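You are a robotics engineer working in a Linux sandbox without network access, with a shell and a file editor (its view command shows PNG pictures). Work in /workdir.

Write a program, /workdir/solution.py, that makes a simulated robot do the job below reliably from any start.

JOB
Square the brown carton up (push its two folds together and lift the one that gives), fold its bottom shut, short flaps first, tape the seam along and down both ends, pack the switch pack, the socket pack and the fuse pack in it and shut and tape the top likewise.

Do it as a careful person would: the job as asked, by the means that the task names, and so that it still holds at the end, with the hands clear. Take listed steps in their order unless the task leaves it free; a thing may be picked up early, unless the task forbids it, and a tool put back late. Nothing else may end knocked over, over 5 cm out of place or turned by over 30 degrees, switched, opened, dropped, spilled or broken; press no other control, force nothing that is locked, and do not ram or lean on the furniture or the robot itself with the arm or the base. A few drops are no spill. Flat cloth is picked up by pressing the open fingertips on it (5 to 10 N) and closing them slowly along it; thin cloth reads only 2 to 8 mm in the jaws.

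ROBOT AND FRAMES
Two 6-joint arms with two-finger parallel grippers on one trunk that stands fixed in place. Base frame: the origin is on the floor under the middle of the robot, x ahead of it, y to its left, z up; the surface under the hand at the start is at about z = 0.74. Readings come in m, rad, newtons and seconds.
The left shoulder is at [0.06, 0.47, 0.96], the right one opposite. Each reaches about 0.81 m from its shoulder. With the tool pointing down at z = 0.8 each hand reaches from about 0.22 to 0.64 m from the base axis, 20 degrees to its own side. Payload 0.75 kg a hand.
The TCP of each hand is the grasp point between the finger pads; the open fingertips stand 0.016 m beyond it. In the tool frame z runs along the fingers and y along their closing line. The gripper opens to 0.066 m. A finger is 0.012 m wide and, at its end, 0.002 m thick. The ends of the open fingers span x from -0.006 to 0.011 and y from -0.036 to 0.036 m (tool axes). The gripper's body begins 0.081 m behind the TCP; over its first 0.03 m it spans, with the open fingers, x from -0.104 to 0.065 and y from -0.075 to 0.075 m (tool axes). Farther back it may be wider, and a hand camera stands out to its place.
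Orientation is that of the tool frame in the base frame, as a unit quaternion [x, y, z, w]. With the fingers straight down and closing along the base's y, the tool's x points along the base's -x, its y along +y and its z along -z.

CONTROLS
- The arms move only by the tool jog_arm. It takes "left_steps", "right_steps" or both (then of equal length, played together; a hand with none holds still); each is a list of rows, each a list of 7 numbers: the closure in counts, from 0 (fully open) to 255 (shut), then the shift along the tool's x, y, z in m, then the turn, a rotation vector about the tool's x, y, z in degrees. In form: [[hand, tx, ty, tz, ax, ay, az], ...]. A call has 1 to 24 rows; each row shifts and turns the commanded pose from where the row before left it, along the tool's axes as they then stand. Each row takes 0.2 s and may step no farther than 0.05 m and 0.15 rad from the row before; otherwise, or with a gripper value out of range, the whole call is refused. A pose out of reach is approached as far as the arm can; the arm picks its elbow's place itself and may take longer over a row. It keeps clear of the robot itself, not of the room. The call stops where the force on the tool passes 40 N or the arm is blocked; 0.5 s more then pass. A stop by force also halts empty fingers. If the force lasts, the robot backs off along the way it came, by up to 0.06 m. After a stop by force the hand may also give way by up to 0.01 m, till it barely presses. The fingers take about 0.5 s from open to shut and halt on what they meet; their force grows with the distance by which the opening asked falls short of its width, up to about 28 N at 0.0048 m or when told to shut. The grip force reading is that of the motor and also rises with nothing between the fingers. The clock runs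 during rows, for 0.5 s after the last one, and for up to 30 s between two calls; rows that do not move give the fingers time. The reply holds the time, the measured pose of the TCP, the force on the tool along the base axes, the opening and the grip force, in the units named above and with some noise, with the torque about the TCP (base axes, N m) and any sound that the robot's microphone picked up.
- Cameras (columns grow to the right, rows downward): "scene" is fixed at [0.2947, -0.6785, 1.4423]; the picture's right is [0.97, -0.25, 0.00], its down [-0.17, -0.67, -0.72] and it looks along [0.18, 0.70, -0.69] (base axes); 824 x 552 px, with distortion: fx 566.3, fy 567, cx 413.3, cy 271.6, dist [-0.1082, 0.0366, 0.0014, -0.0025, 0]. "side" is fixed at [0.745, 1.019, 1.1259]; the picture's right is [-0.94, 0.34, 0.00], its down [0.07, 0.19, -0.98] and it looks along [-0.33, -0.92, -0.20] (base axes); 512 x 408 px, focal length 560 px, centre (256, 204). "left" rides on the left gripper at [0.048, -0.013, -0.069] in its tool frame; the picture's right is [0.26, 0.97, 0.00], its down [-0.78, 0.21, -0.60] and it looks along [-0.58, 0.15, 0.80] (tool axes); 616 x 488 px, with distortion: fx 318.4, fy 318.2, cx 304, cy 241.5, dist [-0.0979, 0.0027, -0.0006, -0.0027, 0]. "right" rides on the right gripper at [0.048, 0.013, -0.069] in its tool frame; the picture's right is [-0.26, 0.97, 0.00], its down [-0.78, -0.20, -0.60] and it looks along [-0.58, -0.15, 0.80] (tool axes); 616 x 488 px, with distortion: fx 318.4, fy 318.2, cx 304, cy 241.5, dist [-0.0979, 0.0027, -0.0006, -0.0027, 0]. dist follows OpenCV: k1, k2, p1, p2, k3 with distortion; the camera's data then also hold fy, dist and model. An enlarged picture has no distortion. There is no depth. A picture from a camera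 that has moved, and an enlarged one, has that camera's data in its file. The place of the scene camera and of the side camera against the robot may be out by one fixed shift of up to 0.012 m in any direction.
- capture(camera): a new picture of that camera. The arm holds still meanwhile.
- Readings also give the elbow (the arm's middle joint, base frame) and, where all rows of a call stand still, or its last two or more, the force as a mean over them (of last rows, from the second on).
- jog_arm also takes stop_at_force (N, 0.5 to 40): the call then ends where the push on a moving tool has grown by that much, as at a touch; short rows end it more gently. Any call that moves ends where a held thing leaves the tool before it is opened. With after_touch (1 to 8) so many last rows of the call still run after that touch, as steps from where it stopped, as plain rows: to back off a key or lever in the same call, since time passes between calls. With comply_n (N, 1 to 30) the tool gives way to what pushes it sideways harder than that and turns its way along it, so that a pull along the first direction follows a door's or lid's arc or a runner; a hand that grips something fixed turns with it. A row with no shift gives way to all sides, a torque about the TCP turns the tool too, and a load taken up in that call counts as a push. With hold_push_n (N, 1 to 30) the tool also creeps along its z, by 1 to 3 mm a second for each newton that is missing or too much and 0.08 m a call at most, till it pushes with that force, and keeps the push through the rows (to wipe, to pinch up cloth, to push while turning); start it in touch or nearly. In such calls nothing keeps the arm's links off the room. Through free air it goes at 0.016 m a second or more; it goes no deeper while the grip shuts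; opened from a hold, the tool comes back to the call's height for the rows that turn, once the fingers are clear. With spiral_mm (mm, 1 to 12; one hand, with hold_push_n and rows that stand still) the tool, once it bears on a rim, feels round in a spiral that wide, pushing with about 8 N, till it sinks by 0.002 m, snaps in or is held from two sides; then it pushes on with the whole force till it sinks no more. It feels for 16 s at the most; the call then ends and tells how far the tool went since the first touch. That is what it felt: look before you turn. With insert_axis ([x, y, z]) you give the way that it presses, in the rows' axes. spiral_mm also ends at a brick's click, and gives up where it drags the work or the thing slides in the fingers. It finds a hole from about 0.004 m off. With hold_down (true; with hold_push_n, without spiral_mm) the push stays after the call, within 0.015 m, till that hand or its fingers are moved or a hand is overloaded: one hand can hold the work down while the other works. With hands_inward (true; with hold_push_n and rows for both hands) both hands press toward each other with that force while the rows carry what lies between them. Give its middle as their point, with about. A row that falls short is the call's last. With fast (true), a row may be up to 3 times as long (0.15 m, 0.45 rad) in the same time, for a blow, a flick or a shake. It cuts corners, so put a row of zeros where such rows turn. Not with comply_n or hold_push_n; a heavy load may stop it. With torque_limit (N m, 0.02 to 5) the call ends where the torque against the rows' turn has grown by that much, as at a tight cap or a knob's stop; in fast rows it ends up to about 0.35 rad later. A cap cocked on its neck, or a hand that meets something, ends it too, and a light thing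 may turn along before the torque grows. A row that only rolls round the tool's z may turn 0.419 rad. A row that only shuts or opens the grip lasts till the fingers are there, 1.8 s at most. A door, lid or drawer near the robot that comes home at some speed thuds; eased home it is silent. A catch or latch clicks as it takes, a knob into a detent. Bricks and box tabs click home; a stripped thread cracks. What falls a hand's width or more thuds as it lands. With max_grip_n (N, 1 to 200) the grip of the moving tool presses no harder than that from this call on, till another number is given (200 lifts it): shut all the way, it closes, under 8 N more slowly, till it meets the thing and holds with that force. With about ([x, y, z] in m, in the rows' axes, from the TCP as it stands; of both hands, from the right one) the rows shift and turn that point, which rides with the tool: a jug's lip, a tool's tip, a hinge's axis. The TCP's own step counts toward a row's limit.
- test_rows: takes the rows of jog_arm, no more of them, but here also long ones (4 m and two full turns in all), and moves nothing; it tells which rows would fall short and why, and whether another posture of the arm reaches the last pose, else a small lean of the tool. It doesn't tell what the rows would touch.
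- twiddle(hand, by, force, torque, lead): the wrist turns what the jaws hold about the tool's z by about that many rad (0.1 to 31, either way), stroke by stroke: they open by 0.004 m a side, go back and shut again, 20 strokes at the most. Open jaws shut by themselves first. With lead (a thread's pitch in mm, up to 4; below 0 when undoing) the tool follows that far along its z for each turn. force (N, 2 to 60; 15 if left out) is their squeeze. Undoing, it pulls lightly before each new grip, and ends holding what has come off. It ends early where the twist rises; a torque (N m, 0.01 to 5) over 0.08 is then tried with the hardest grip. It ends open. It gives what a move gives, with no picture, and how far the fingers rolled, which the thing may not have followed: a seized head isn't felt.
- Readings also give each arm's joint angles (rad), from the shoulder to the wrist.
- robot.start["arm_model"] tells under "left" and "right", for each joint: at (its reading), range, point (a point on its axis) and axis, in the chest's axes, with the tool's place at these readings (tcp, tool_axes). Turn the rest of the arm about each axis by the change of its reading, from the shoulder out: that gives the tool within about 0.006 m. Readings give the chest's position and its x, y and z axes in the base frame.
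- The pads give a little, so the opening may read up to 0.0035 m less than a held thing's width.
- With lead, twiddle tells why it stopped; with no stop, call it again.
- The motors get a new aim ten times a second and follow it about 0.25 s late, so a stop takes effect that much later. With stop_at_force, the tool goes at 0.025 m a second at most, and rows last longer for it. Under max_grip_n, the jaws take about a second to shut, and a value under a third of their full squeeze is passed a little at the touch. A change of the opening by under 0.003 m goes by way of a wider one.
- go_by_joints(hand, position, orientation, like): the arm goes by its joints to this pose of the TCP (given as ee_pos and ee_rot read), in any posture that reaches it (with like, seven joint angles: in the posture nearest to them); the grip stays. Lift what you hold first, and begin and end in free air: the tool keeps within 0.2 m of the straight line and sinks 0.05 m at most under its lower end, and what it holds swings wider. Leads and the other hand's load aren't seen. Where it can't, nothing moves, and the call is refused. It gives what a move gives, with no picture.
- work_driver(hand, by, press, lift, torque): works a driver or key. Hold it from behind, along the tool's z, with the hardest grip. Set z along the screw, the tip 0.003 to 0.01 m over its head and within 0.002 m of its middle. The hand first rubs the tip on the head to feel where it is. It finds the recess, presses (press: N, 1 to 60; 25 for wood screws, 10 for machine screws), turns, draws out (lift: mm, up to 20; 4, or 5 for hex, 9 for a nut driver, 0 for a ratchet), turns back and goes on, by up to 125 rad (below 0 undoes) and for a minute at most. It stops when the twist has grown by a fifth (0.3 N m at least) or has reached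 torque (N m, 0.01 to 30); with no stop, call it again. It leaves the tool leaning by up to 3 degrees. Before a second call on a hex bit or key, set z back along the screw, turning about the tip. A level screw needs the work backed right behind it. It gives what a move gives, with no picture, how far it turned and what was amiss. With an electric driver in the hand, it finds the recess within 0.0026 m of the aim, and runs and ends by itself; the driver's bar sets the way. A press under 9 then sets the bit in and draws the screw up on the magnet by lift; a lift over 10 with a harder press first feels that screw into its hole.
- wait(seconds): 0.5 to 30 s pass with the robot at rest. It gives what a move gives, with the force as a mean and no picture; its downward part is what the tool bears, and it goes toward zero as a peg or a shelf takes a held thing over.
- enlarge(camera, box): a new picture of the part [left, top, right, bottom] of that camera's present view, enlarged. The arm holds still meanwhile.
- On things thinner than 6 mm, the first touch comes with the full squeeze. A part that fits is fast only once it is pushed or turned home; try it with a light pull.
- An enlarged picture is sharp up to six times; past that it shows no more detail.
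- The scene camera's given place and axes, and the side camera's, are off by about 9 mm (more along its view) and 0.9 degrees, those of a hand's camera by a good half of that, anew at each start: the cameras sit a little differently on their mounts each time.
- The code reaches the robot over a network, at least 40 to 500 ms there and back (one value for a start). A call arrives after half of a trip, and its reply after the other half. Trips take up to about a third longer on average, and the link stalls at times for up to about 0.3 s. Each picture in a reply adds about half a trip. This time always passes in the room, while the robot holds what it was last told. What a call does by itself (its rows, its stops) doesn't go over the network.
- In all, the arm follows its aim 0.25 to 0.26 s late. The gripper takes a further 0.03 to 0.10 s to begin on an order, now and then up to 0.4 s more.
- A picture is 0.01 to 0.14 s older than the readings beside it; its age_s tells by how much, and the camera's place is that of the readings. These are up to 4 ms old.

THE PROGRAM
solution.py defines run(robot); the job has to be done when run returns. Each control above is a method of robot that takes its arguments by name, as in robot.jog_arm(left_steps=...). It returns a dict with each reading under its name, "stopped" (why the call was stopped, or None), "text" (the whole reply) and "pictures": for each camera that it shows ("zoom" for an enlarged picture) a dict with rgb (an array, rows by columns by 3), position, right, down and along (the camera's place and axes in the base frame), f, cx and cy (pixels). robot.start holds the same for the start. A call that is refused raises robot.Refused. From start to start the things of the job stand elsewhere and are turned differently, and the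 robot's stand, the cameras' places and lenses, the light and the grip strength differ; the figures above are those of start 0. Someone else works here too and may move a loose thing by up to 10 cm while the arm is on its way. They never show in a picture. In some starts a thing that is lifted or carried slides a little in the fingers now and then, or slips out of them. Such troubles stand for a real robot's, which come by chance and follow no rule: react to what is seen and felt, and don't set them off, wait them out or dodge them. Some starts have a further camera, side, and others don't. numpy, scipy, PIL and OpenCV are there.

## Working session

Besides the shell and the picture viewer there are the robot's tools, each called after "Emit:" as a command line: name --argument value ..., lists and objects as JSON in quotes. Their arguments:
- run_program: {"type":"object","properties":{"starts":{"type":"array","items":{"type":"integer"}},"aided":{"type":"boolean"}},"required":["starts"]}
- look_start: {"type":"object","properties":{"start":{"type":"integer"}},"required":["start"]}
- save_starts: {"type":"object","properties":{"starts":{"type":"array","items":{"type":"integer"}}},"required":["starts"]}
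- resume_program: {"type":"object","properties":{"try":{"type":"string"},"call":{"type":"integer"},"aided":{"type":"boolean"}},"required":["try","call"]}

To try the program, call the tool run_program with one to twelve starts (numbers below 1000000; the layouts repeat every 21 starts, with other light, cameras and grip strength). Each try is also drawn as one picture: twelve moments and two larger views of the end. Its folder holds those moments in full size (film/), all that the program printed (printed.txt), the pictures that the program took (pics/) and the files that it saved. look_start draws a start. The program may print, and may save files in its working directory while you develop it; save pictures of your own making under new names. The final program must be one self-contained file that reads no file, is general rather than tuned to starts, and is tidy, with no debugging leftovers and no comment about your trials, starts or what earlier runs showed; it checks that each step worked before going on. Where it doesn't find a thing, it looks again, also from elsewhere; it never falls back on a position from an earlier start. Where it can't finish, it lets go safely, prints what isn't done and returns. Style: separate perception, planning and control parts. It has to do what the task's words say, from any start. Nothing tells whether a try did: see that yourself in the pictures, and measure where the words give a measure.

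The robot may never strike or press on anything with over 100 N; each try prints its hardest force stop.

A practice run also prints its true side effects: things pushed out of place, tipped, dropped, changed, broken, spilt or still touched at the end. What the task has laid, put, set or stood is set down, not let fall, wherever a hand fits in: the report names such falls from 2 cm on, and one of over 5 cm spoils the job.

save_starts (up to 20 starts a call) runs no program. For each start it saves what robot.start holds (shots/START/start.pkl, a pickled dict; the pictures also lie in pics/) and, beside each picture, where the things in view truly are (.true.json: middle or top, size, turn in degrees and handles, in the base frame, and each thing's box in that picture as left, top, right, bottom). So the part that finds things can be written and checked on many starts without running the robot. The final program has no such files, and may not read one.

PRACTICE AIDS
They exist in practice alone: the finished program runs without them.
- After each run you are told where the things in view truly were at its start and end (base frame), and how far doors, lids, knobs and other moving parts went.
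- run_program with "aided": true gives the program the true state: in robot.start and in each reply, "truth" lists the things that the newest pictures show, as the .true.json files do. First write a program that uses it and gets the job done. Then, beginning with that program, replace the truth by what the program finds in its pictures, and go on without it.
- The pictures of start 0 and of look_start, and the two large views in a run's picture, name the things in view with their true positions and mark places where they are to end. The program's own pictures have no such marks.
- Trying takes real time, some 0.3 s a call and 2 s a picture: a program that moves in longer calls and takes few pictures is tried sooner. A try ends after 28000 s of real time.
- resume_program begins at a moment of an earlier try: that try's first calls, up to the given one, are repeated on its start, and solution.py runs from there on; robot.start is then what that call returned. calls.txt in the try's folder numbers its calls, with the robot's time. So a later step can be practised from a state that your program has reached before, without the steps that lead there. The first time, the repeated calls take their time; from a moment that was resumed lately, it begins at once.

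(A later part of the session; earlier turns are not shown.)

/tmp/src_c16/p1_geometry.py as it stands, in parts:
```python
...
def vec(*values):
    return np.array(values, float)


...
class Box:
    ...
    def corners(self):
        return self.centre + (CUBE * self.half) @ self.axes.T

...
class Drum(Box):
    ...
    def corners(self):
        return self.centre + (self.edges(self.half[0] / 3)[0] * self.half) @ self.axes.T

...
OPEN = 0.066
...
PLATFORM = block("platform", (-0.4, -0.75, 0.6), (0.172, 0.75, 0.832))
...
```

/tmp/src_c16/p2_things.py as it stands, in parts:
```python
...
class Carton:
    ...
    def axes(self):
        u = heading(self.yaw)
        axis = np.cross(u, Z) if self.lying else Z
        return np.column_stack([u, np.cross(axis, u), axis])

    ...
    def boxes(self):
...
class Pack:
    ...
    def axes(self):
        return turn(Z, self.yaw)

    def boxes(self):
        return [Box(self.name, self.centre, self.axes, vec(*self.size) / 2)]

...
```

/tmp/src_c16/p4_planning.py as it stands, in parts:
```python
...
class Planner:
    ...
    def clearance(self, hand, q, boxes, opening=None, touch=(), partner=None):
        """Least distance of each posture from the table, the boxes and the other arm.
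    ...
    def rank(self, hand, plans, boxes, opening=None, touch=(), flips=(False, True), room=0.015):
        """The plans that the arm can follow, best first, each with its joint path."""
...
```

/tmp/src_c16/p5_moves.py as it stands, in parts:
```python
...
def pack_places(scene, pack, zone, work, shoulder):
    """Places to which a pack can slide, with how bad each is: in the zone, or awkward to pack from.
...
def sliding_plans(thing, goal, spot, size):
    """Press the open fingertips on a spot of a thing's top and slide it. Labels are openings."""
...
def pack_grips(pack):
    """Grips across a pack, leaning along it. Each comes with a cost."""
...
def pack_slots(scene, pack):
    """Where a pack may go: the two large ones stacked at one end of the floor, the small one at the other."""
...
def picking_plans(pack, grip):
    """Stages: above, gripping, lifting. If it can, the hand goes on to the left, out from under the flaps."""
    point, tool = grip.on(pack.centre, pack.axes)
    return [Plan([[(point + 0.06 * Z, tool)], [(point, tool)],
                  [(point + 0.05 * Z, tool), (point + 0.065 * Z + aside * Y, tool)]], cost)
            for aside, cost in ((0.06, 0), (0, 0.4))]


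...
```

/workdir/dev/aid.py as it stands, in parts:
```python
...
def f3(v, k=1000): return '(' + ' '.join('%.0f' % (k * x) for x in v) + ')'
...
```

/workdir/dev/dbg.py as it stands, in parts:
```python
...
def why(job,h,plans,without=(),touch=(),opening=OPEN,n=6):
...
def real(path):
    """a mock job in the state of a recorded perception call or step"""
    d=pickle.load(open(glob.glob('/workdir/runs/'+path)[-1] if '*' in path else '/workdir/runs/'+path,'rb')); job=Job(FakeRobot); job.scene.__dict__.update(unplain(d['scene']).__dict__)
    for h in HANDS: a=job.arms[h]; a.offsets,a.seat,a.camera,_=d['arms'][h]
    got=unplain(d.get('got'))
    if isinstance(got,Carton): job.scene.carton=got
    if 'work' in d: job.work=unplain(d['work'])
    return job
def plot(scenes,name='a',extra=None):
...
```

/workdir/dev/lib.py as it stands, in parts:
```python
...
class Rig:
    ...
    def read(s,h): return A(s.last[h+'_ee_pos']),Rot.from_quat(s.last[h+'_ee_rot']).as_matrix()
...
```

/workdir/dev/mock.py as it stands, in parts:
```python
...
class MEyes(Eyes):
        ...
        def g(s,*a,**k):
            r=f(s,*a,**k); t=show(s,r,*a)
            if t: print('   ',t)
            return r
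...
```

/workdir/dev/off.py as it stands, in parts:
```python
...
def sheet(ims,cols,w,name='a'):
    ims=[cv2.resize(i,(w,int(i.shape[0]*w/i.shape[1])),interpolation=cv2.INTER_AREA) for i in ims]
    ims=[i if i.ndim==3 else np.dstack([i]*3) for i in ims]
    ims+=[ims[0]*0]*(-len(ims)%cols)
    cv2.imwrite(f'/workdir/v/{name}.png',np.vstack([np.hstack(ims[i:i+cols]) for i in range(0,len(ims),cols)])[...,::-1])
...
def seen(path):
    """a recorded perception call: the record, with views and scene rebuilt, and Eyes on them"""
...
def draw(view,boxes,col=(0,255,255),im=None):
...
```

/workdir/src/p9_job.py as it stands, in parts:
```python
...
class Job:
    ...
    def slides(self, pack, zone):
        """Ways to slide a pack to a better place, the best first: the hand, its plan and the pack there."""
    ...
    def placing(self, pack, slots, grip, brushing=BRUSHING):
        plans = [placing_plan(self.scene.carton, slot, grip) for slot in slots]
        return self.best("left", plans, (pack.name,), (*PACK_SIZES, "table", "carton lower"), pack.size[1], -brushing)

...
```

```bash
cd /workdir; export OMP_NUM_THREADS=1; sed -n '/^18[5-9] /,/^209 see/p' runs/082_start54/log.txt | cut -c1-150 | head -18; grep " see " runs/082_start54/log.txt | tail -5; sed -n '/^== 7/,$p' runs/082_start58/log.txt | cut -c1-150 | grep -v "look"; grep " see lying" runs/082_start58/log.txt | head -8; python3 - <<'EOF'
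exec(open('/workdir/dev/off.py').read())
d=seen(glob.glob('/workdir/runs/082_start54/see209*')[0])
sheet([draw(v,d['args'][0].boxes()) for v in d['views']]+[cv2.resize(cv2.imread(sorted(glob.glob('/workdir/runs/082_start54/film/*'))[-1])[...,::-1],(616,488))],3,500)
print(sorted(os.listdir('/workdir/runs/082_start54/film')))
EOF
```

```text
185 t405 jog_ run_strip:2650<lay_tape R2(185 56 1023) F(-5 3 -2) w22
     roller (-0.105, -0.022, 35) (-126 -3 -27)  give (-6 0 -1) aside -3
186 t406 jog_ run_strip:2650<lay_tape R2(185 55 1019) F(-5 5 0) w22
     roller (-0.105, -0.027, 35) (-126 -3 -31)  give (-7 0 -1) aside -4
187 t407 jog_ run_strip:2650<lay_tape R2(186 54 1015) F(-4 4 0) w22 heard: rip
     roller (-0.105, -0.032, 35) (-126 -4 -36)  give (-7 0 -1) aside -3
188 t410 jog_ run_strip:2651<lay_tape R9(235 26 1039) F(-1 13 -4) w22 heard: snap
     roller (-0.126, -0.046, 60) (-131 -2 -49)  give (-7 0 -1) aside -5
189 t411 jog_ run_strip:2651<lay_tape R5(214 38 1050) F(1 -10 -6) w22
     roller (-0.16, -0.04, 62) (-161 -5 -40)  give (-7 0 -1) aside -5
190 t416 jog_ run_strip:2651<lay_tape R19(221 35 1165) F(-1 -12 -11) w22
     roller (-0.165, 0.07, 66) (-166 -2 71)  give (-7 0 -1) aside -6
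  strip |rrr|r|rrr|rrrrrrr|r|||r|r||||r|s (-7 0 -1) lateral 0 0
191 t419 jog_ let_go_of_carton:2612<lay_tape L14(432 -23 1028) F(0 -1 -5) w0
192 t422 jog_ let_go_of_carton:2613<lay_tape L12(456 320 1194) F(5 -2 6) w0
193 t427 jog_ lay_back:2497<tape R24(501 -361 890) F(1 2 3) w22 heard: thud
194 t428 jog_ lay_back:2497<tape R2(486 -367 837) F(2 1 -6) w0
194 ['lay_back:2497', 'tape'] STOP stopped in row 2 (right hand): the held thing left the tool; the commanded pose is now the measured one
132 see carton n2 q[0.83] 1s (381 -86) -36.6 c89 (87 87 60 53)
134 see lying n1 q[0.78] 1s (418 -373) 4.4
148 see held n2 q[] 0s (1 1 -1)(0 1 1)
148 see carton n2 q[0.85] 0s (381 -85) -36.4 c90 (87 87 60 53)
209 see lying n5 q[0.27, 0.32, 0.34, 0.29, 0.08] 3s None
== 7 pack the switch pack @290 506s 
292 t0 capt take:1864<take
294 t0 capt take:1864<take
294 see lying n2 q[0.66, 0.74] 2s (226 126) 96.6
296 t0 capt take:1864<take
296 see lying n1 q[0.92] 1s (225 127) 96.6
298 t0 capt take:1864<take
298 see lying n1 q[0.92] 1s (225 127) 96.6
300 t0 capt take:1864<take
300 see lying n1 q[0.91] 1s (225 127) 96.6
302 t0 capt take:1864<take
304 t0 capt take:1864<take
304 see lying n2 q[0.67, 0.73] 1s (226 126) 96.6
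306 t0 capt take:1864<take
306 see lying n1 q[0.92] 1s (225 126) 96.5
308 t0 capt take:1864<take
308 see lying n1 q[0.93] 1s (225 127) 96.6
310 t0 capt take:1864<take
310 see lying n1 q[0.91] 1s (225 126) 96.6
TROUBLE Failure('the switch pack is not in the carton') [('<lambda>', 2129), ('pack', 2480)]
end @310 
311 t735 jog_ withdraw:2663 L14(444 274 1212) F(5 -2 4) w66
312 t737 jog_ withdraw:2663 R8(474 -416 1181) F(1 1 -4) w66
51 see lying n1 q[0.84] 0s (546 -1) 134.9
63 see lying n1 q[0.85] 0s (468 128) -18.2
71 see lying n1 q[0.95] 1s (225 126) 96.7
160 see lying n1 q[0.74] 1s (348 -506) 13.1
234 see lying n1 q[0.74] 1s (355 -507) 12.9
294 see lying n2 q[0.66, 0.74] 2s (226 126) 96.6
296 see lying n1 q[0.92] 1s (225 127) 96.6
298 see lying n1 q[0.92] 1s (225 127) 96.6
['00_0s.png', '01_30s.png', '02_46s.png', '03_71s.png', '04_112s.png', '05_138s.png', '06_179s.png', '07_217s.png', '08_272s.png', '09_340s.png', '10_399s.png', '11_473s.png']
```

View /workdir/v/a.png

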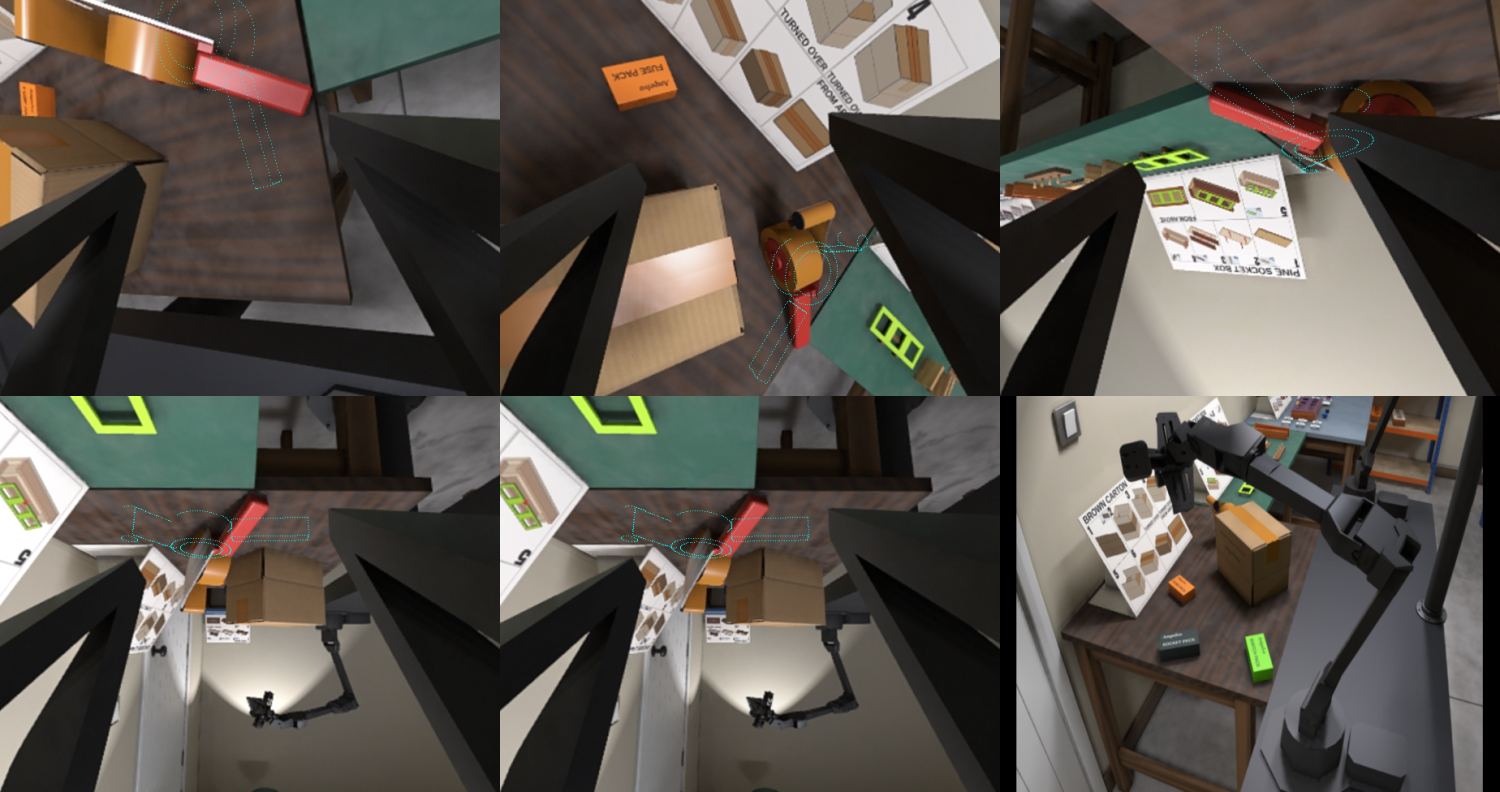

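```bash
cd /workdir; sed -n '/^195 /,/^209 see/p' runs/082_start54/log.txt | cut -c1-120; sed -n '1,/^def squaring_plans/p' src/p5_moves.py; sed -n '/^def pack_grips/,/^def is_inside/p' src/p5_moves.py; cat dev/dbg.py | head -30
```

```text
195 t430 jog_ release:2493<tape R1(489 -366 845) F(1 -1 -6) w66
196 t434 jog_ look:1966<find_lying R15(388 -453 979) F(2 2 -5) w66
197 t0 capt take:1864<take
198 t440 jog_ look:1966<find_lying R24(541 -310 1382) F(-8 -2 -3) w66
199 t445 jog_ look:1966<find_lying R24(487 -55 1080) F(-6 -7 -3) w66
200 t446 jog_ look:1966<find_lying R1(487 -55 1080) F(-5 -5 -3) w66
201 t0 capt take:1864<take
202 t452 jog_ look:1966<find_lying R22(294 -317 874) F(-1 2 4) w66
203 t0 capt take:1864<take
204 t457 jog_ look:1966<find_lying R24(596 -258 1120) F(-6 -2 1) w66
205 t462 jog_ look:1966<find_lying R22(219 -460 883) F(1 -2 4) w66
206 t462 jog_ shift:858<look R2(218 -459 916) F(0 2 -5) w66
207 t466 jog_ look:1966<find_lying R14(464 -708 923) F(-10 10 0) w66
208 t0 capt take:1864<take
209 t0 capt take:1864<take
209 see lying n5 q[0.27, 0.32, 0.34, 0.29, 0.08] 3s None


# ======================================================================================
# Planning: where things go
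# ======================================================================================

DOWN = np.diag([-1.0, 1.0, -1.0])
WORK = Carton(0.38, -0.09, -40, lying=False, corner=90)    # both hands reach all sides of it here
RELAY = block("relay", (0.49, -0.05, 0), (0.6, 0.07, 1))    # where the right hand leaves a pack for the left
LANE = 0.33                                      # how far from the flat carton's middle the hands reach out low
PACKING_LEAN = {"switch pack": 30, "socket pack": 30, "fuse pack": 10}


def outline(half):
    """Points round a rectangle, at a height at which the packs and the gun are met."""
    return Box("", vec(0, 0, 0), np.eye(3), vec(*half[:2], 0)).edges(0.012)[0][::2] * vec(*half[:2], 0) + 0.765 * Z


def laid(points, places):
    """The points moved to each place (x, y, yaw)."""
    turned = points @ np.swapaxes(axis_turns(2, np.radians(places[..., 2])), -1, -2)
    return turned + (places * vec(1, 1, 0))[..., None, :]


def gap(points, boxes):
    return np.min([box.distance(points).min(-1) for box in boxes] + [np.ones(points.shape[:-2])], axis=0)


def pack_gap(pack, boxes):
    return gap(laid(outline(np.array(pack.size) / 2), vec(pack.x, pack.y, pack.yaw)), boxes)


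def stretch(points, shoulder):
    """How far points on the table lie beyond the place where that shoulder's hand can surely slide things."""
    return np.linalg.norm(points[..., :2] - shoulder[:2], axis=-1) - 0.69


def is_inside(carton, pack):
    return carton.ground().distance(pack.centre) < -0.02


def is_near(thing, place, distance, angle):
    return math.hypot(thing.x - place.x, thing.y - place.y) < distance and abs(wrap(thing.yaw - place.yaw)) < angle


def nearer_hand(arms, point):
    """The hand that is to look at a point: the left one, unless it lies well to the right."""
    left, right = (np.linalg.norm(arms[hand].shoulder - point) for hand in HANDS)
    return "left" if left < right + 0.1 else "right"


def with_corner(carton, corner, slid=0.0):
    """The lying carton opened to another angle, its left fold having slid by so much."""
    x, y, _ = carton.centre + (0.075 * (cos(corner) - cos(carton.corner)) + slid) * carton.axes[:, 0]
    return replace(carton, x=x, y=y, corner=corner)


def work_place(scene):
    """Where the carton is to stand bottom up: as near to the best place as the table's edge and the gun allow."""
    def room(carton):
        ground = carton.ground()
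        return min(gap(laid(outline(ground.half), vec(carton.x, carton.y, carton.yaw)), scene.gun.boxes()), 0.07)

    x = max(WORK.x, scene.table.corners()[:, 0].min() + 0.095)
    return max((replace(WORK, x=x, y=WORK.y + 0.01 * k, yaw=WORK.yaw + 1.5 * k) for k in range(5)), key=room)


def packing_place(work):
    """Where the carton is to stand on its bottom, which suits the left hand better."""
    ahead = max(0.004, work.x - WORK.x - 0.02)
    return replace(work, x=WORK.x + ahead, y=max(work.y, WORK.y + 0.02 + ahead / 2), yaw=WORK.yaw - 3)


def work_zone(work):
    """The ground that the standing carton and the hands at its ends take."""
    return [carton.ground().grown(by) for carton in (work, packing_place(work)) for by in (0.025, vec(0.07, -0.025, 0))]


def squaring_zone(flat):
    """The ground that the flat carton and the hands at its folds take."""
    ground = flat.ground()
    lane = block("lane", (-LANE, -0.022, -1), (LANE, 0.022, 1))
    return [ground.grown(0.012), lane.placed(ground.centre, ground.axes)]


def strongest_squeeze(places, shoulder):
    """How hard the arms can push along a carton's length at each place (x, y, yaw) and not count as blocked."""
    across = axis_turns(2, np.radians(places[..., 2]))[..., :2, 1]
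    levers = [np.abs(((places[..., :2] - shoulder[:2] * (1, side)) * across).sum(-1)) for side in (1, -1)]
    return 9.7 / np.maximum(*levers)


def squaring_place(scene, shoulder):
    """The place for the flat carton that leaves room at both folds and needs the least to be moved.

    If the carton is moved at all, it is to end with some room to spare. A pack that lies
    out of the left shoulder's reach has to be able to pass behind it.
    """
    farthest = 0.46 if all(stretch(pack.centre, shoulder) < 0.03 for pack in scene.packs.values()) else 0.385
    flat, fixed, options = scene.carton, scene.gun.boxes() + scene.fixtures + [PLATFORM], []
    shifts = np.array([[dx, dy, 0] for dx, dy in itertools.product(np.linspace(-0.14, 0.14, 29), repeat=2)])
    for yaw in {flat.yaw, -80, -88, -96}:
        turned = replace(flat, yaw=yaw)
        places = vec(flat.x, flat.y, yaw) + shifts
        rim = laid(outline(flat.ground().half), places)
        lane = laid(outline((LANE, 0.015)), places)
        moved = np.linalg.norm(shifts, axis=1) + abs(yaw - flat.yaw) / 1000
        spare = 0.01 * (moved > 1e-6)
        faults = np.array([0.006 - gap(rim, fixed), 0.012 - gap(lane, fixed), 0.19 - rim[..., 0].min(-1),
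                           -0.05 - scene.on_table(rim).min(-1), places[:, 0] - farthest, -0.235 - places[:, 1],
                           (24 - strongest_squeeze(places, shoulder)) / 100])
        cost = 30 * np.maximum(faults + spare, 0).sum(0) + moved + 6 * spare
        for pack in scene.packs.values():
            points = laid(outline(np.array(pack.size) / 2), vec(pack.x, pack.y, pack.yaw)) - shifts[:, None]
            cost += 0.07 * (gap(points, squaring_zone(turned)) < spare)
        options.append((cost.min(), *places[cost.argmin()]))
    _, x, y, yaw = min(options)
    return replace(flat, x=x, y=y, yaw=yaw)


def pack_places(scene, pack, zone, work, shoulder):
    """Places to which a pack can slide, with how bad each is: in the zone, or awkward to pack from.

    The first one is where it lies now.
    """
    steps = np.linspace(-0.18, 0.18, 25)
    moves = np.array([(0, 0, 0), *itertools.product(steps, steps, range(-90, 91, 15))])
    start, rim = vec(pack.x, pack.y, pack.yaw), outline(np.array(pack.size) / 2)
    others = [box for own in scene.packs.values() if own.name != pack.name for box in own.boxes()]
    solid = others + scene.gun.boxes() + scene.fixtures + [scene.carton.ground(), PLATFORM]
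    for share in (1, 0.75, 0.5, 0.3, 0.15):
        points = laid(rim, start + share * moves)
        free = gap(points, solid) >= min(0.012 * share, gap(laid(rim, start), solid) - 0.001)
        borne = (scene.on_table(points).min(-1) >= -0.02) & ((scene.on_table(points.mean(-2)) >= 0.034) | (share < 1))
        moves = moves[free & borne | ~moves.any(1)]
    places = start + moves
    points, lean = laid(rim, places), PACKING_LEAN[pack.name]
    wrists = laid((HAND + TIP[2]) * np.array([[sign * sin(lean), 0, cos(lean)] for sign in (1, -1)]), places)
    reach = np.linalg.norm(wrists + 0.755 * Z - shoulder, axis=-1).min(-1)
    awkward = np.maximum([reach - 0.555, 0.025 - gap(points, others), 0.1 - gap(points, [work.ground()]),
                          0.25 - points[..., 0].min(-1)], 0).sum(0)
    awkward = np.where(stretch(places, shoulder) < 0.005, awkward, 0.3)
    return places, 10 * np.maximum(0.014 - gap(points, zone), 0) + awkward


# ======================================================================================
# Planning: the hands' moves for each step
# ======================================================================================

def sliding_plans(thing, goal, spot, size):
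    """Press the open fingertips on a spot of a thing's top and slide it. Labels are openings."""
    plans = []
    for bearing, lean in itertools.product(range(0, 360, 30), (-36, -27, -15, 0, 15, 27, 36)):
        chord = min(size[0] / max(abs(sin(bearing)), 0.01), size[1] / max(abs(cos(bearing)), 0.01))
        grip = Grip(spot + TIP_WIDTH / 2 * abs(sin(lean)) * Z, turn(Z, bearing) @ turn(Y, -lean) @ DOWN)
        (start, tool), (end, end_tool) = (grip.on(vec(x, y, TABLE), turn(Z, yaw)) for x, y, yaw in (thing, goal))
        opening = min(OPEN, chord - 0.026)
        stages = [[(start + 0.06 * Z, tool)], [(start, tool)], [(end, end_tool)], [(end + 0.06 * Z, end_tool)]]
        plans.append(Plan(stages, abs(lean) / 100 + 20 * (OPEN - opening), opening))
    return plans


def shoving_plans(arm, flat, goal):
    """Two hands slide the flat carton, each by its own half, so that it follows their turn."""
    spot = vec(-0.135, 0, 0.0085) if arm.hand == "left" else vec(0.08, 0, 0.011)
    return sliding_plans((flat.x, flat.y, flat.yaw), (goal.x, goal.y, goal.yaw), spot, (1, 1))


# The carton only gives if each fold is pushed at the height of its crease. With the rear finger on
# the table, the leaning hand's opening sets the height of the front one.
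SQUARING_OPENINGS = {"left": 0.0, "right": 0.009}
SQUARING = [(5, 9, 13), (20, 30), (40, 55, 70, 90, 105)]     # angles of the walls, stage by stage
OVER_SQUARE = TABLE + 0.111                      # pressed down to here, the lifted fold springs back to square
SQUARING_SLIDE = 0.05                            # the left fold comes in by this much, away from the packs


def squaring_plans(arm, carton):
def pack_grips(pack):
    """Grips across a pack, leaning along it. Each comes with a cost."""
    leans, shifts = (0, 8, 16, 24, 30, 36), (0, 0.012, 0.022, 0.03)
    for end, roll, lean, shift in itertools.product((0, 180), (0, 180), leans, shifts):
        if shift < pack.size[0] / 3.5:
            point = turn(Z, end) @ vec(-shift, 0, 0.017 - pack.size[2] / 2)
            yield Grip(point, turn(Z, end) @ turn(Y, -lean) @ DOWN @ turn(Z, roll)), 15 * shift + lean / 200


def pack_slots(scene, pack):
    """Where a pack may go: the two large ones stacked at one end of the floor, the small one at the other."""
    carton, floor = scene.carton, TABLE + 2 * BOARD
    if pack.name == "fuse pack":
        places = [(along, yaw, floor) for along, yaw in ((-0.06, 0), (-0.06, 180), (-0.066, 90), (-0.066, -90))]
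    else:
        foot = floor + (pack.name == "socket pack") * PACK_SIZES["switch pack"][2]
        places = [(0.047, yaw, foot) for yaw in (0, 180)]
    slots = [replace(pack, x=carton.at(along, 0, 0)[0], y=carton.at(along, 0, 0)[1], yaw=carton.yaw + yaw, foot=foot)
             for along, yaw, foot in places]
    others = [box for own in scene.packs.values() if own.name != pack.name for box in own.boxes()]
    gaps = [min(pack_gap(slot, others), 0) for slot in slots]
    return [slot for slot, own in zip(slots, gaps) if own > max(gaps) - 0.003]


def picking_plans(pack, grip):
    """Stages: above, gripping, lifting. If it can, the hand goes on to the left, out from under the flaps."""
    point, tool = grip.on(pack.centre, pack.axes)
    return [Plan([[(point + 0.06 * Z, tool)], [(point, tool)],
                  [(point + 0.05 * Z, tool), (point + 0.065 * Z + aside * Y, tool)]], cost)
            for aside, cost in ((0.06, 0), (0, 0.4))]


def placing_plan(carton, slot, grip):
    """Stages: over the carton, low inside it, set down, away. The gripper's body has to stay above the walls."""
    point, tool = grip.on(slot.centre, slot.axes)
    aside = carton.axes[:, 0] * (-0.009 if slot.name != "fuse pack" else 0)
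    over = aside + (0.925 - slot.foot) * Z
    low = max(-0.002, TABLE + 2 * SHUT + 0.016 + 0.105 * tool[2, 2] - point[2])
    near = max(0.005, low) * Z
    return Plan([[(point + over, tool)], [(point + aside + near, tool)],
                 [(point + near, tool), (point + low * Z, tool)], [(point + over - 0.03 * Z, tool)]], 40 * low, slot)


# The hand slants along the gun's handle, so that the handle's end bears on the palm.
GUN_SLANT = turn(Y, -46) @ np.diag([1.0, -1.0, -1.0])
GUN_GRIP = Grip(vec(0.0455, 0, 0.003) + GUN_SLANT @ TIP, GUN_SLANT)


def gun_plans(gun):
    """The hand may come a little askew; the jaws then draw the gun into line."""
    plans = []
    for askew in (0, -2, 2, -4, 4, -7, 7):
        point, tool = GUN_GRIP.on(gun.centre, gun.axes)
        plans.append(Plan([[(point + height * Z, turn(Z, askew) @ tool)] for height in (0.1, 0.03, 0, 0.055)],
                          abs(askew) / 10))
    return plans


END_RIPS = 3                                     # tape that covers an end is heard to rip off its roll this often

# Try by try: how far beside the seam the roller is aimed, and how much lower it begins.
TRACKS = ((-0.004, 0), (-0.004, 0.008), (-0.009, 0.002), (0.001, 0.004))

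# The roller's way: along the seam, over the shut flaps, and the gun's pitch. It is told into the
# card by as much as makes the soft arm press.
TAPING = {"ready": [(0.16, 0.03, 85)],
          "beside": [(0.147, -0.049, 87)] * 2,
          "up": [(0.106, -0.049, 88), (0.097, -0.049, 90), (0.098, -0.043, 89), (0.098, -0.035, 88),
                 (0.098, -0.022, 87), (0.098, -0.011, 86)],
          "over": [(0.094, 0.002, 85), (0.096, 0.011, 85), (0.098, 0.018, 85)],
          "on": [(0.097, 0.005, 83), (0.082, 0.003, 77)],
          "held": [(0.068, 0.003, 72), (0.05, 0.002, 70), (0.028, 0.002, 70)],
          "along": [(0, 0.001, 65), (-0.03, 0, 60), (-0.06, -0.001, 52), (-0.09, -0.002, 45)],
          "last": [(-0.107, -0.002, 42)],
          "round": [(-0.121, 0, 40), (-0.14, -0.007, 37)],
          "down": [(-0.112, -0.007, 36), *[(-0.105, height / 1000, 35) for height in range(-7, -48, -5)]],
          "cut": [(-0.126, -0.046, 60), (-0.16, -0.04, 62), (-0.165, 0.07, 66)]}


def taping_pose(carton, grip, along, height, pitch):
    axes = carton.axes @ turn(Y, pitch) @ turn(X, 90)
    return grip.on(carton.at(along, 0, SHUT + height) - axes @ ROLLER, axes)


def taping_plan(carton, grip, stages=tuple(TAPING)):
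    return Plan([[taping_pose(carton, grip, *step) for step in TAPING[name]] for name in stages])


def holding_plans(arm, carton, astride):
    """The left hand holds the carton down: astride the seam at its end, or beside the tape in its middle.

    Stages: above, pressing, away.
    """
    u, w, _ = carton.axes.T
    if astride:
        options = [(carton.at(-0.075, 0, SHUT), frame(pointing((u, 48)), w) @ turn(Z, roll)) for roll in (0, 180)]
    else:
        options = [(carton.at(along, 0.055, SHUT), frame(pointing((u, lean), (-w, 60 - lean)), u) @ turn(Z, roll))
                   for along in (0.02, 0.04) for lean in (35, 22) for roll in range(0, 360, 45)]
    plans = []
    for point, tool in options:
        tool = arm.within_reach(point - 0.02 * Z, tool)
        plans.append(Plan([[(point + 0.075 * Z, tool)], [(point - 0.003 * Z, tool)],
                           [(point + 0.02 * Z, tool), (point + 0.06 * Z - 0.07 * tool[:, 2], tool)]]))
    return plans


# ======================================================================================
# Control: the tape gun's roller
# ======================================================================================

SPRING_BACK = 0.01                               # so much of the gun's giving is undone when it stops pressing


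def unbroken(sounds):
    """How often the tape rips off its roll before it snaps."""
    return list(itertools.takewhile(lambda sound: sound != "snap", sounds)).count("rip")


class Roller:
    """Guides the held gun's roller over a carton. Places count along the seam, across it and over it.

    The gun gives way in the fingers when it presses, which the arm's readings do not show. Toward
    the card this is felt by touch; sideways it is allowed for by aiming at `track` off the seam.
    """

    def __init__(self, mover, carton, grip, track, lower):
        self.mover, self.control, self.carton, self.grip = mover, mover.control, carton, grip
        self.track = self.aside = track
        self.give = lower * Z

    def place(self):
        centre, axes = self.grip.carried(*self.control.pose("right"))
        return (centre + axes @ ROLLER - self.carton.at(0, 0, SHUT)) @ self.carton.axes + self.give

    def roll(self, way, face=None, step=0.004):
        """Roll along the way, pressing on the face with that normal if there is one. Returns the sounds heard."""
        heard = len(self.control.sounds)
        for goal in way:
            for _ in range(5):
                place = self.go(*goal, step)
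                if face is None or self.feel(place, face) < 0.0035:
                    break
        return self.control.sounds[heard:]

    def go(self, along, height, pitch, step):
        """Tell the roller to a place. Returns where it has got to."""
        point, tool = taping_pose(self.carton, self.grip, along, height, pitch)
        stopped = self.mover.follow({"right": [(point + self.carton.axes @ (self.aside * Y - self.give), tool)]}, step)
        self.control.check_hold("right", HANDLE_WIDTH)
        place = self.place()
        if stopped or abs(place[0] - along) > 0.042:
            raise Snag("the gun is held up")
        self.aside = np.clip(self.aside + 0.7 * (self.track - place[1]), -0.025, 0.015)
        return place

    def feel(self, place, face):
        """Note that the roller, which seems to be at the place, lies on the face. Returns how far the gun gave.

        On the last end the gun swings down as it gives.
        """
        gave = abs(face[0]) * (HALF_LENGTH + BOARD / 2) + ROLLER_RADIUS - place @ face
        self.give += gave * (face - 0.5 * Z * (face[0] < 0))
        if np.abs(self.give).max() > 0.042:
            raise Snag("the carton is not felt where it was seen")
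        return gave

    def ascend(self, way):
        """Roll up the first end till the tape covers it."""
        sounds = self.roll(way, X)
        while unbroken(sounds[::-1]) < END_RIPS:
            self.give[2] -= 0.004
            if self.give[2] < -0.017:
                raise Snag("the tape does not take")
            sounds += self.roll(way[-1:], X)

    def climb(self, way):
        """Raise the roller till it gets over the first corner. Returns the sounds heard."""
        self.give[0] = max(self.give[0] - SPRING_BACK, 0)
        sounds = self.roll(way)
        while self.place()[0] > HALF_LENGTH and self.give[2] > -0.025:
            self.give[2] -= 0.003
            sounds += self.roll(way[-1:])
        return sounds

    def descend(self, way):
        """Roll down the last end till the tape covers it. Returns the sounds heard."""
        if self.place()[2] > 0.001:
            raise Snag("the roller does not get round the corner")
        sounds = []
        for goal in way:
            if sounds.count("rip") < END_RIPS:
                sounds += self.roll([goal], -X, 0.003)
        return sounds

    def lift_off(self):
        along, _, height = self.place()
        self.control.aim["right"] = self.control.measured("right")
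        self.mover.shift("right", 0.12 * along * self.carton.axes[:, 0] + 0.01 * Z, 0.004)
        self.mover.shift("right", (0.1 - height) * Z, 0.01)
__name__='x'
exec(open('/workdir/dev/mock.py').read())
Control,Eyes=MControl,MEyes
def upto(n,k):
    global N; N=n; job=Job(FakeRobot)
    for name,f in job.steps()[:k]: f()
    return job
def why(job,h,plans,without=(),touch=(),opening=OPEN,n=6):
    arm=job.arms[h]; out=[]; boxes=job.scene.boxes(without)
    for i,p in enumerate(plans):
        P,T=interpolate([x for s in p.stages for x in s])
        for fl in (False,True):
            q=arm.joints(P,T,fl); m=joint_margin(q); k=m.argmin(); jump=np.nanmax(np.abs(np.diff(q,axis=0)),initial=0)
            g=[(job.planner.clearance(h,q,[b] if b else [],opening,touch).min(),b.name if b else 'table') for b in [None]+boxes]; g=min(g,key=lambda x:x[0])
            kk=job.planner.clearance(h,q,boxes,opening,touch).argmin()
            out.append((min(m.min(),.6-jump),i,fl,k,len(q),q[k],g,kk))
    out.sort(key=lambda o:-o[0])
    for o in out[:n]: print(h,'m %.2f'%o[0],o[1:5],o[5],'gap %.3f'%o[6][0],o[6][1],o[7])
def real(path):
    """a mock job in the state of a recorded perception call or step"""
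    d=pickle.load(open(glob.glob('/workdir/runs/'+path)[-1] if '*' in path else '/workdir/runs/'+path,'rb')); job=Job(FakeRobot); job.scene.__dict__.update(unplain(d['scene']).__dict__)
    for h in HANDS: a=job.arms[h]; a.offsets,a.seat,a.camera,_=d['arms'][h]
    got=unplain(d.get('got'))
    if isinstance(got,Carton): job.scene.carton=got
    if 'work' in d: job.work=unplain(d['work'])
    return job
def plot(scenes,name='a',extra=None):
    ims=[]
    for i,S in enumerate(scenes):
        im=np.full((300,400,3),255,np.uint8); px=lambda p:np.int32(np.c_[(.42-p[:,1]),(.87-p[:,0])]/.0025)
```

```bash
cd /workdir; sed -n '1,/^class Mover/p' src/p4_planning.py
```

```text
# ======================================================================================
# Planning: paths
# ======================================================================================

@dataclass
class Plan:
    """One way to do a move with one hand: its stages are lists of fingertip poses."""
    stages: list
    cost: float = 0.0
    label: object = None
    path: np.ndarray = None
    room: float = -1.0
    score: float = -99.0


class Planner:
    """Finds joint paths that keep the arms within their range and clear of the scene."""

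    def __init__(self, control, scene):
        self.control, self.scene, self.arms = control, scene, control.arms
        self.random = np.random.default_rng(0)

    def clearance(self, hand, q, boxes, opening=None, touch=(), partner=None):
        """Least distance of each posture from the table, the boxes and the other arm.

        Fingers and load may touch what `touch` names; `partner` is the other arm's posture.
        """
        arm = self.arms[hand]
        centres, radii = arm.spheres(np.nan_to_num(q), self.control.opening[hand] if opening is None else opening)
        fingers = np.arange(len(radii)) < FINGERS
        may_touch, first = fingers.copy(), FINGERS + len(BODY_SPHERES)
        may_touch[first:first + len(arm.held)] = True
        gaps = centres[..., 2] - TABLE - radii + ("table" in touch) * may_touch
        for box in boxes:
            leave = box.name.startswith(tuple(touch)) * may_touch - (box is PLATFORM) * SELF_GUARD * fingers
            gaps = np.minimum(gaps, box.distance(centres) - radii + leave)
        from_base = np.linalg.norm(centres - (arm.shoulder - 0.05 * Z), axis=-1) - 0.085 - radii
        gaps[..., :-4] = np.minimum(gaps, from_base)[..., :-4]
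        if partner is not None:
            others, other_radii = self.arms[other(hand)].spheres(partner, self.control.opening[other(hand)])
            apart = np.linalg.norm(centres[..., :, None, :] - others[..., None, :, :], axis=-1) - other_radii
            gaps = np.minimum(gaps, apart.min(-1) - radii)
        return gaps.min(-1)

    def rank(self, hand, plans, boxes, opening=None, touch=(), flips=(False, True), room=0.015):
        """The plans that the arm can follow, best first, each with its joint path."""
        arm, out = self.arms[hand], []
        for plan in plans:
            points, tools = interpolate([pose for stage in plan.stages for pose in stage])
            for flipped in flips:
                path = arm.joints(points, tools, flipped)
                margin = min(joint_margin(path).min(), 0.6 - np.abs(np.diff(path, axis=0)).max(initial=0))
                if not margin > 0.015:
                    continue
                gap = self.clearance(hand, path, boxes, opening, touch).min()
                travel = np.abs(path[0] - self.control.aim[hand]).sum()
                score = min(margin / 0.2, 1) + 2 * min(gap / room, 1) - plan.cost - 0.02 * travel
                out.append(replace(plan, path=path, room=gap, score=score))
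        return sorted(out, key=lambda plan: -plan.score)

    def pair(self, ranked, least=-0.004):
        """The best plans for both hands, of equally many stages, that keep the hands apart."""
        options = sorted(itertools.product(ranked["left"][:8], ranked["right"][:8]),
                         key=lambda both: -both[0].score - both[1].score)
        best = None
        for left, right in options:
            if min(left.room, right.room) < least:
                continue
            joints = {}
            for hand, plan in zip(HANDS, (left, right)):
                poses = [pose for stage in plan.stages for pose in stage]
                joints[hand] = self.arms[hand].joints(*map(np.array, zip(*poses)), plan.path[0, 4] < 0)
            apart = self.clearance("left", joints["left"], [], touch=("table",), partner=joints["right"]).min()
            score = left.score + right.score + 2 * min(apart / 0.015, 1)
            if apart > least and (best is None or score > best[0]):
                best = score, {"left": left, "right": right}
        if best is None:
            raise Failure("the hands cannot both reach their places")
        return best[1]

    def along(self, ways, step):
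        """Joint paths that take each hand straight through its poses, all in step."""
        ways = {hand: [self.control.aimed(hand), *poses] for hand, poses in ways.items()}
        paths = {hand: [] for hand in ways}
        for k in range(len(next(iter(ways.values()))) - 1):
            count = max(len(interpolate(way[k:k + 2], step, 0.11)[0]) - 1 for way in ways.values())
            share = np.arange(1, count + 1)[:, None] / count
            for hand, way in ways.items():
                (p0, r0), (p1, r1) = way[k:k + 2]
                paths[hand] += list(self.arms[hand].joints(
                    p0 + (p1 - p0) * share, r0 @ from_rotvec(to_rotvec(r0.T @ r1) * share),
                    self.control.aim[hand][4] < 0))
        for hand, path in paths.items():
            last = self.control.aim[hand]
            for k, q in enumerate(path):             # hold still at a pose that cannot be taken
                usable = np.abs(q - last).max() < 1.0 and np.all(np.abs(q - np.clip(q, *JOINT_RANGE.T)) < 0.1)
                path[k] = last = np.clip(q, *JOINT_RANGE.T) if usable else last
        return paths

    def joint_line(self, hand, postures):
        """Rows along straight joint moves. The wrist bends through straight with all else still."""
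        corners = [postures[0]]
        for a, b in zip(postures, postures[1:]):
            if a[4] * b[4] < 0:
                middle = a + (b - a) * a[4] / (a[4] - b[4])
                corners += [np.r_[middle[:4], math.copysign(0.26, end[4]), middle[5]] for end in (a, b)]
            corners.append(b)
        path = []
        for a, b in zip(corners, corners[1:]):
            points, tools = self.arms[hand].pose(a + (b - a) * np.linspace(0, 1, 9)[:, None])
            twists = np.arccos(np.clip(((tools[1:] * tools[:-1]).sum((1, 2)) - 1) / 2, -1, 1))
            count = math.ceil(max(8 * np.linalg.norm(np.diff(points, axis=0), axis=1).max() / 0.038,
                                  8 * twists.max() / 0.12, np.abs(b - a).max() / 0.15, 1))
            path += list(a + (b - a) * np.arange(1, count + 1)[:, None] / count)

    def transit(self, hand, goal, allowed=None):
        """A path through free air to the posture, or None. `allowed` may rule out postures."""
        arm, start = self.arms[hand], self.control.aim[hand]
        boxes, partner = self.scene.boxes(), self.control.aim[other(hand)]
        ends = self.clearance(hand, np.array([start, goal]), boxes, partner=partner)

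        def lifted(q, height):
            """The posture higher up. A wrist that is nearly straight stays as it is, so as not to spin."""
            point, tool = arm.pose(q)
            high = arm.joints(point + height * Z, arm.within_reach(point + height * Z, tool), q[4] < 0)
            return high if abs(q[4]) > 0.55 else np.r_[high[:3], q[3:]]

        def routes():
            for up, down in sorted(itertools.product((0, 0.06, 0.13, 0.2), repeat=2), key=sum):
                yield [lifted(q, height) for q, height in ((start, up), (goal, down)) if height]
            for attempt in range(400):
                spread = (0.1 + attempt / 600) * vec(1, 0.7, 0.7, 1.5, 1.2, 1.5)
                vias = [start + (goal - start) * share + spread * self.random.normal(vec(0, -1, 0, 0, 0, 0))
                        for share in ((0.5,), (0.2, 0.8))[attempt % 2]]
                if attempt % 3 == 0:
                    up, down = self.random.uniform(0.03, 0.15, 2)
                    vias = [lifted(start, up), *vias, lifted(goal, down)]
                yield vias

        best = None
        for vias in routes():
            if any(not joint_margin(q) > 0.05 for q in vias):
                continue
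            path = self.joint_line(hand, [start, *vias, goal])
            if allowed is not None and not allowed(path):
                continue
            points = arm.pose(path)[0]
            needed = np.minimum.reduce([np.full(len(path), 0.03)] + [
                gap - 0.004 + 0.15 * np.linalg.norm(points - arm.pose(q)[0], axis=1)
                for gap, q in zip(ends, (start, goal))])
            gaps = self.clearance(hand, path, boxes, partner=partner)
            spare = (gaps - needed).min()
            if spare >= 0:
                return path
            if np.all(gaps > np.minimum(needed - 0.012, 0.008)) and (best is None or spare > best[0]):
                best = spare, path
        return None if best is None else best[1]

    def viewpoints(self, hand, target, distance, slope, used, side):
        """Postures from which a hand's camera sees the target over the fingers, best first.

        The view should look down by about `slope`, differ from those from the places `used`
        and come from the level direction `side`, if there is one.
        """
        arm, partner = self.arms[hand], self.control.aim[other(hand)]
        bearing, down, roll, flipped = (own.ravel() for own in np.meshgrid(
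            np.arange(0, 360, 15), np.arange(25, 86, 10), np.arange(0, 360, 30), (False, True)))
        sight = axis_turns(2, np.radians(bearing)) @ axis_turns(1, np.radians(90 + down))
        tools = sight @ axis_turns(2, np.radians(roll)) @ turn(X, -15) @ arm.camera[1].T
        eyes = target - distance * sight[..., 2]
        q = arm.joints(eyes + tools @ (TIP - arm.camera[0]), tools, flipped)
        able = joint_margin(q) > 0.1
        q, eyes, down = q[able], eyes[able], down[able]
        gap = self.clearance(hand, q, self.scene.boxes(), OPEN, partner=partner)
        score = (np.minimum(joint_margin(q) / 0.3, 1) + 2 * np.minimum(gap / 0.05, 1) - np.abs(down - slope) / 25
                 - 0.2 * np.abs(q - self.control.aim[hand]).sum(1))
        if side is not None:
            score -= 4 * np.linalg.norm(unit((eyes - target)[:, :2]) - side[:2], axis=1)
        for place in used:
            score -= 3 * np.clip((unit(eyes - target) @ unit(place - target) - 0.6) / 0.4, 0, 1)
        centres, radii = self.arms[other(hand)].spheres(partner)
        for share in (0.35, 0.6, 0.85):
            apart = np.linalg.norm((target + share * (eyes - target))[:, None] - centres, axis=-1) - radii
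            score -= np.clip(1 - apart.min(1) / 0.08, 0, 2)
        if target[2] < TABLE + 0.06 and not self.scene.carton.lying:
            score -= 4 * np.any([box.grown(0.006).hides(eyes, target) for box in self.scene.carton.boxes()], axis=0)
        return [q[k] for k in np.argsort(-score) if gap[k] > 0.025]


class Mover:
```

```bash
cd /workdir; export OMP_NUM_THREADS=1; sed -n 31,50p dev/dbg.py; cat > /tmp/d58.py <<'EOF'
exec(open('/workdir/dev/dbg.py').read())
job=real('082_start58/state7.pkl'); S=job.scene; p=S.packs['switch pack']; print(p,S.carton,S.table.corners().min(0),S.table.corners().max(0),PLATFORM.corners().max(0))
rows=[]
for grip,cost in pack_grips(p):
    r=job.planner.rank('left',picking_plans(p,grip),S.boxes((p.name,)),OPEN,('table',))
    pl=job.placing(p,pack_slots(S,p),grip)
    if r and pl:
        q=max(r,key=lambda x:x.room); g=min((job.planner.clearance('left',q.path,[b],OPEN,('table',)).min(),b.name) for b in S.boxes((p.name,)))
        rows.append((round(q.room,4),g[1],f3(grip.point),f3(grip.axes[:,2],100),round(pl.room,4)))
print(sorted(rows)[::-1][:6])
places,bad=pack_places(S,p,[],job.work,job.arms['left'].shoulder); print(len(places),bad[0],bad.min(),places[bad.argmin()])
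print([(h,f3((g.x,g.y)),g.yaw) for h,_,g in itertools.islice(job.slides(p,[]),3)])
why(job,'left',sliding_plans(places[0],places[0]+vec(.02,.04,0),p.size[2]*Z,p.size),touch=(p.name,),n=3)
r=job.planner.rank('left',sliding_plans(places[0],places[0]+vec(.02,.04,0),p.size[2]*Z,p.size),S.boxes(),OPEN,(p.name,)); print([round(x.room,3) for x in r[:8]])
plot([S])
EOF
python3 /tmp/d58.py
```

```text
        cv2.fillConvexPoly(im,cv2.convexHull(px(S.table.corners())),(220,220,220))
        for b in S.boxes(('leaflet','beyond')):
            col={'sw':(0,200,0),'so':(0,0,0),'fu':(255,140,0),'gu':(255,0,0),'ca':(150,100,50)}.get(b.name[:2],(100,100,100)); cv2.polylines(im,[cv2.convexHull(px(b.corners()))],True,col)
        if extra: cv2.putText(im,str(extra[i]),(5,20),0,.6,(0,0,255),1)
        ims.append(im)
    sheet(ims,min(4,len(ims)),400,name)
Pack(name='switch pack', x=np.float64(0.22538474340790202), y=np.float64(0.12638609103213774), yaw=np.float64(96.66204103667926), size=(0.115, 0.056, 0.034), foot=0.74) Carton(x=np.float64(0.3850458694162547), y=np.float64(-0.06639537317030364), yaw=np.float64(-44.44436472215039), lying=False, corner=91.20714059500143, upper=(np.float64(-61.675005737556866), np.float64(-61.98658782216727), np.float64(-17.304912737873952), np.float64(-15.04754495681313)), lower=(90.0, 90.0, 90.0, 90.0)) [ 0.186 -0.557 -1.   ] [1.   0.17 2.  ] [0.172 0.75  0.832]
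[(np.float64(-0.0223), 'platform', '(-30 0 0)', '(41 0 -91)', np.float64(0.0015)), (np.float64(-0.0232), 'platform', '(-22 0 0)', '(41 0 -91)', np.float64(0.0015)), (np.float64(-0.0235), 'carton upper flap 0', '(-30 0 0)', '(41 0 -91)', np.float64(-0.0171)), (np.float64(-0.0242), 'carton upper flap 0', '(-30 0 0)', '(50 0 -87)', np.float64(0.0015)), (np.float64(-0.0244), 'platform', '(-12 0 0)', '(41 0 -91)', np.float64(0.0015)), (np.float64(-0.0249), 'platform', '(0 0 0)', '(50 0 -87)', np.float64(0.0015))]
287 0.07900285550074938 0.05336493779184319 [ 0.3    0.126 36.662]
[]
left m 0.55 (63, False, np.int64(3), 10) [0.806 0.642 1.711 0.594 1.262 0.663] gap -0.024 carton upper flap 0 3
left m 0.55 (57, False, np.int64(3), 10) [0.943 0.655 1.607 0.316 1.321 0.451] gap -0.023 carton upper flap 3 3
left m 0.55 (64, False, np.int64(3), 10) [0.861 0.566 1.786 0.507 1.124 0.746] gap -0.021 carton upper flap 0 4
[np.float64(0.008), np.float64(0.007), np.float64(0.001), np.float64(0.001), np.float64(-0.002), np.float64(0.001), np.float64(-0.006), np.float64(-0.007)]
```

```bash
cd /workdir; export OMP_NUM_THREADS=1; cat > /tmp/d58b.py <<'EOF'
exec(open('/workdir/dev/dbg.py').read())
job=real('082_start58/state7.pkl'); S=job.scene; p=S.packs['switch pack']
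j0=real('082_start58/state1.pkl'); j1=real('078_start16/state7.pkl'); j2=real('078_start16/state1.pkl')
print(j1.scene.table.corners().max(0), j1.scene.packs['switch pack'])
plot([j0.scene,S,j2.scene,j1.scene])
a=cv2.imread('/workdir/v/a.png'); b=cv2.imread(sorted(glob.glob('/workdir/runs/082_start58/film/*'))[-1]); b=cv2.resize(b,(900,600)); a=np.vstack([a[:,:800],a[:,800:]])
cv2.imwrite('/workdir/v/a.png',np.hstack([a,b]))
EOF
python3 /tmp/d58b.py
```

```text
[1.    0.175 2.   ] Pack(name='switch pack', x=np.float64(0.23686918655135178), y=np.float64(0.1265338282758491), yaw=np.float64(53.850716695426605), size=(0.115, 0.056, 0.034), foot=0.74)
```

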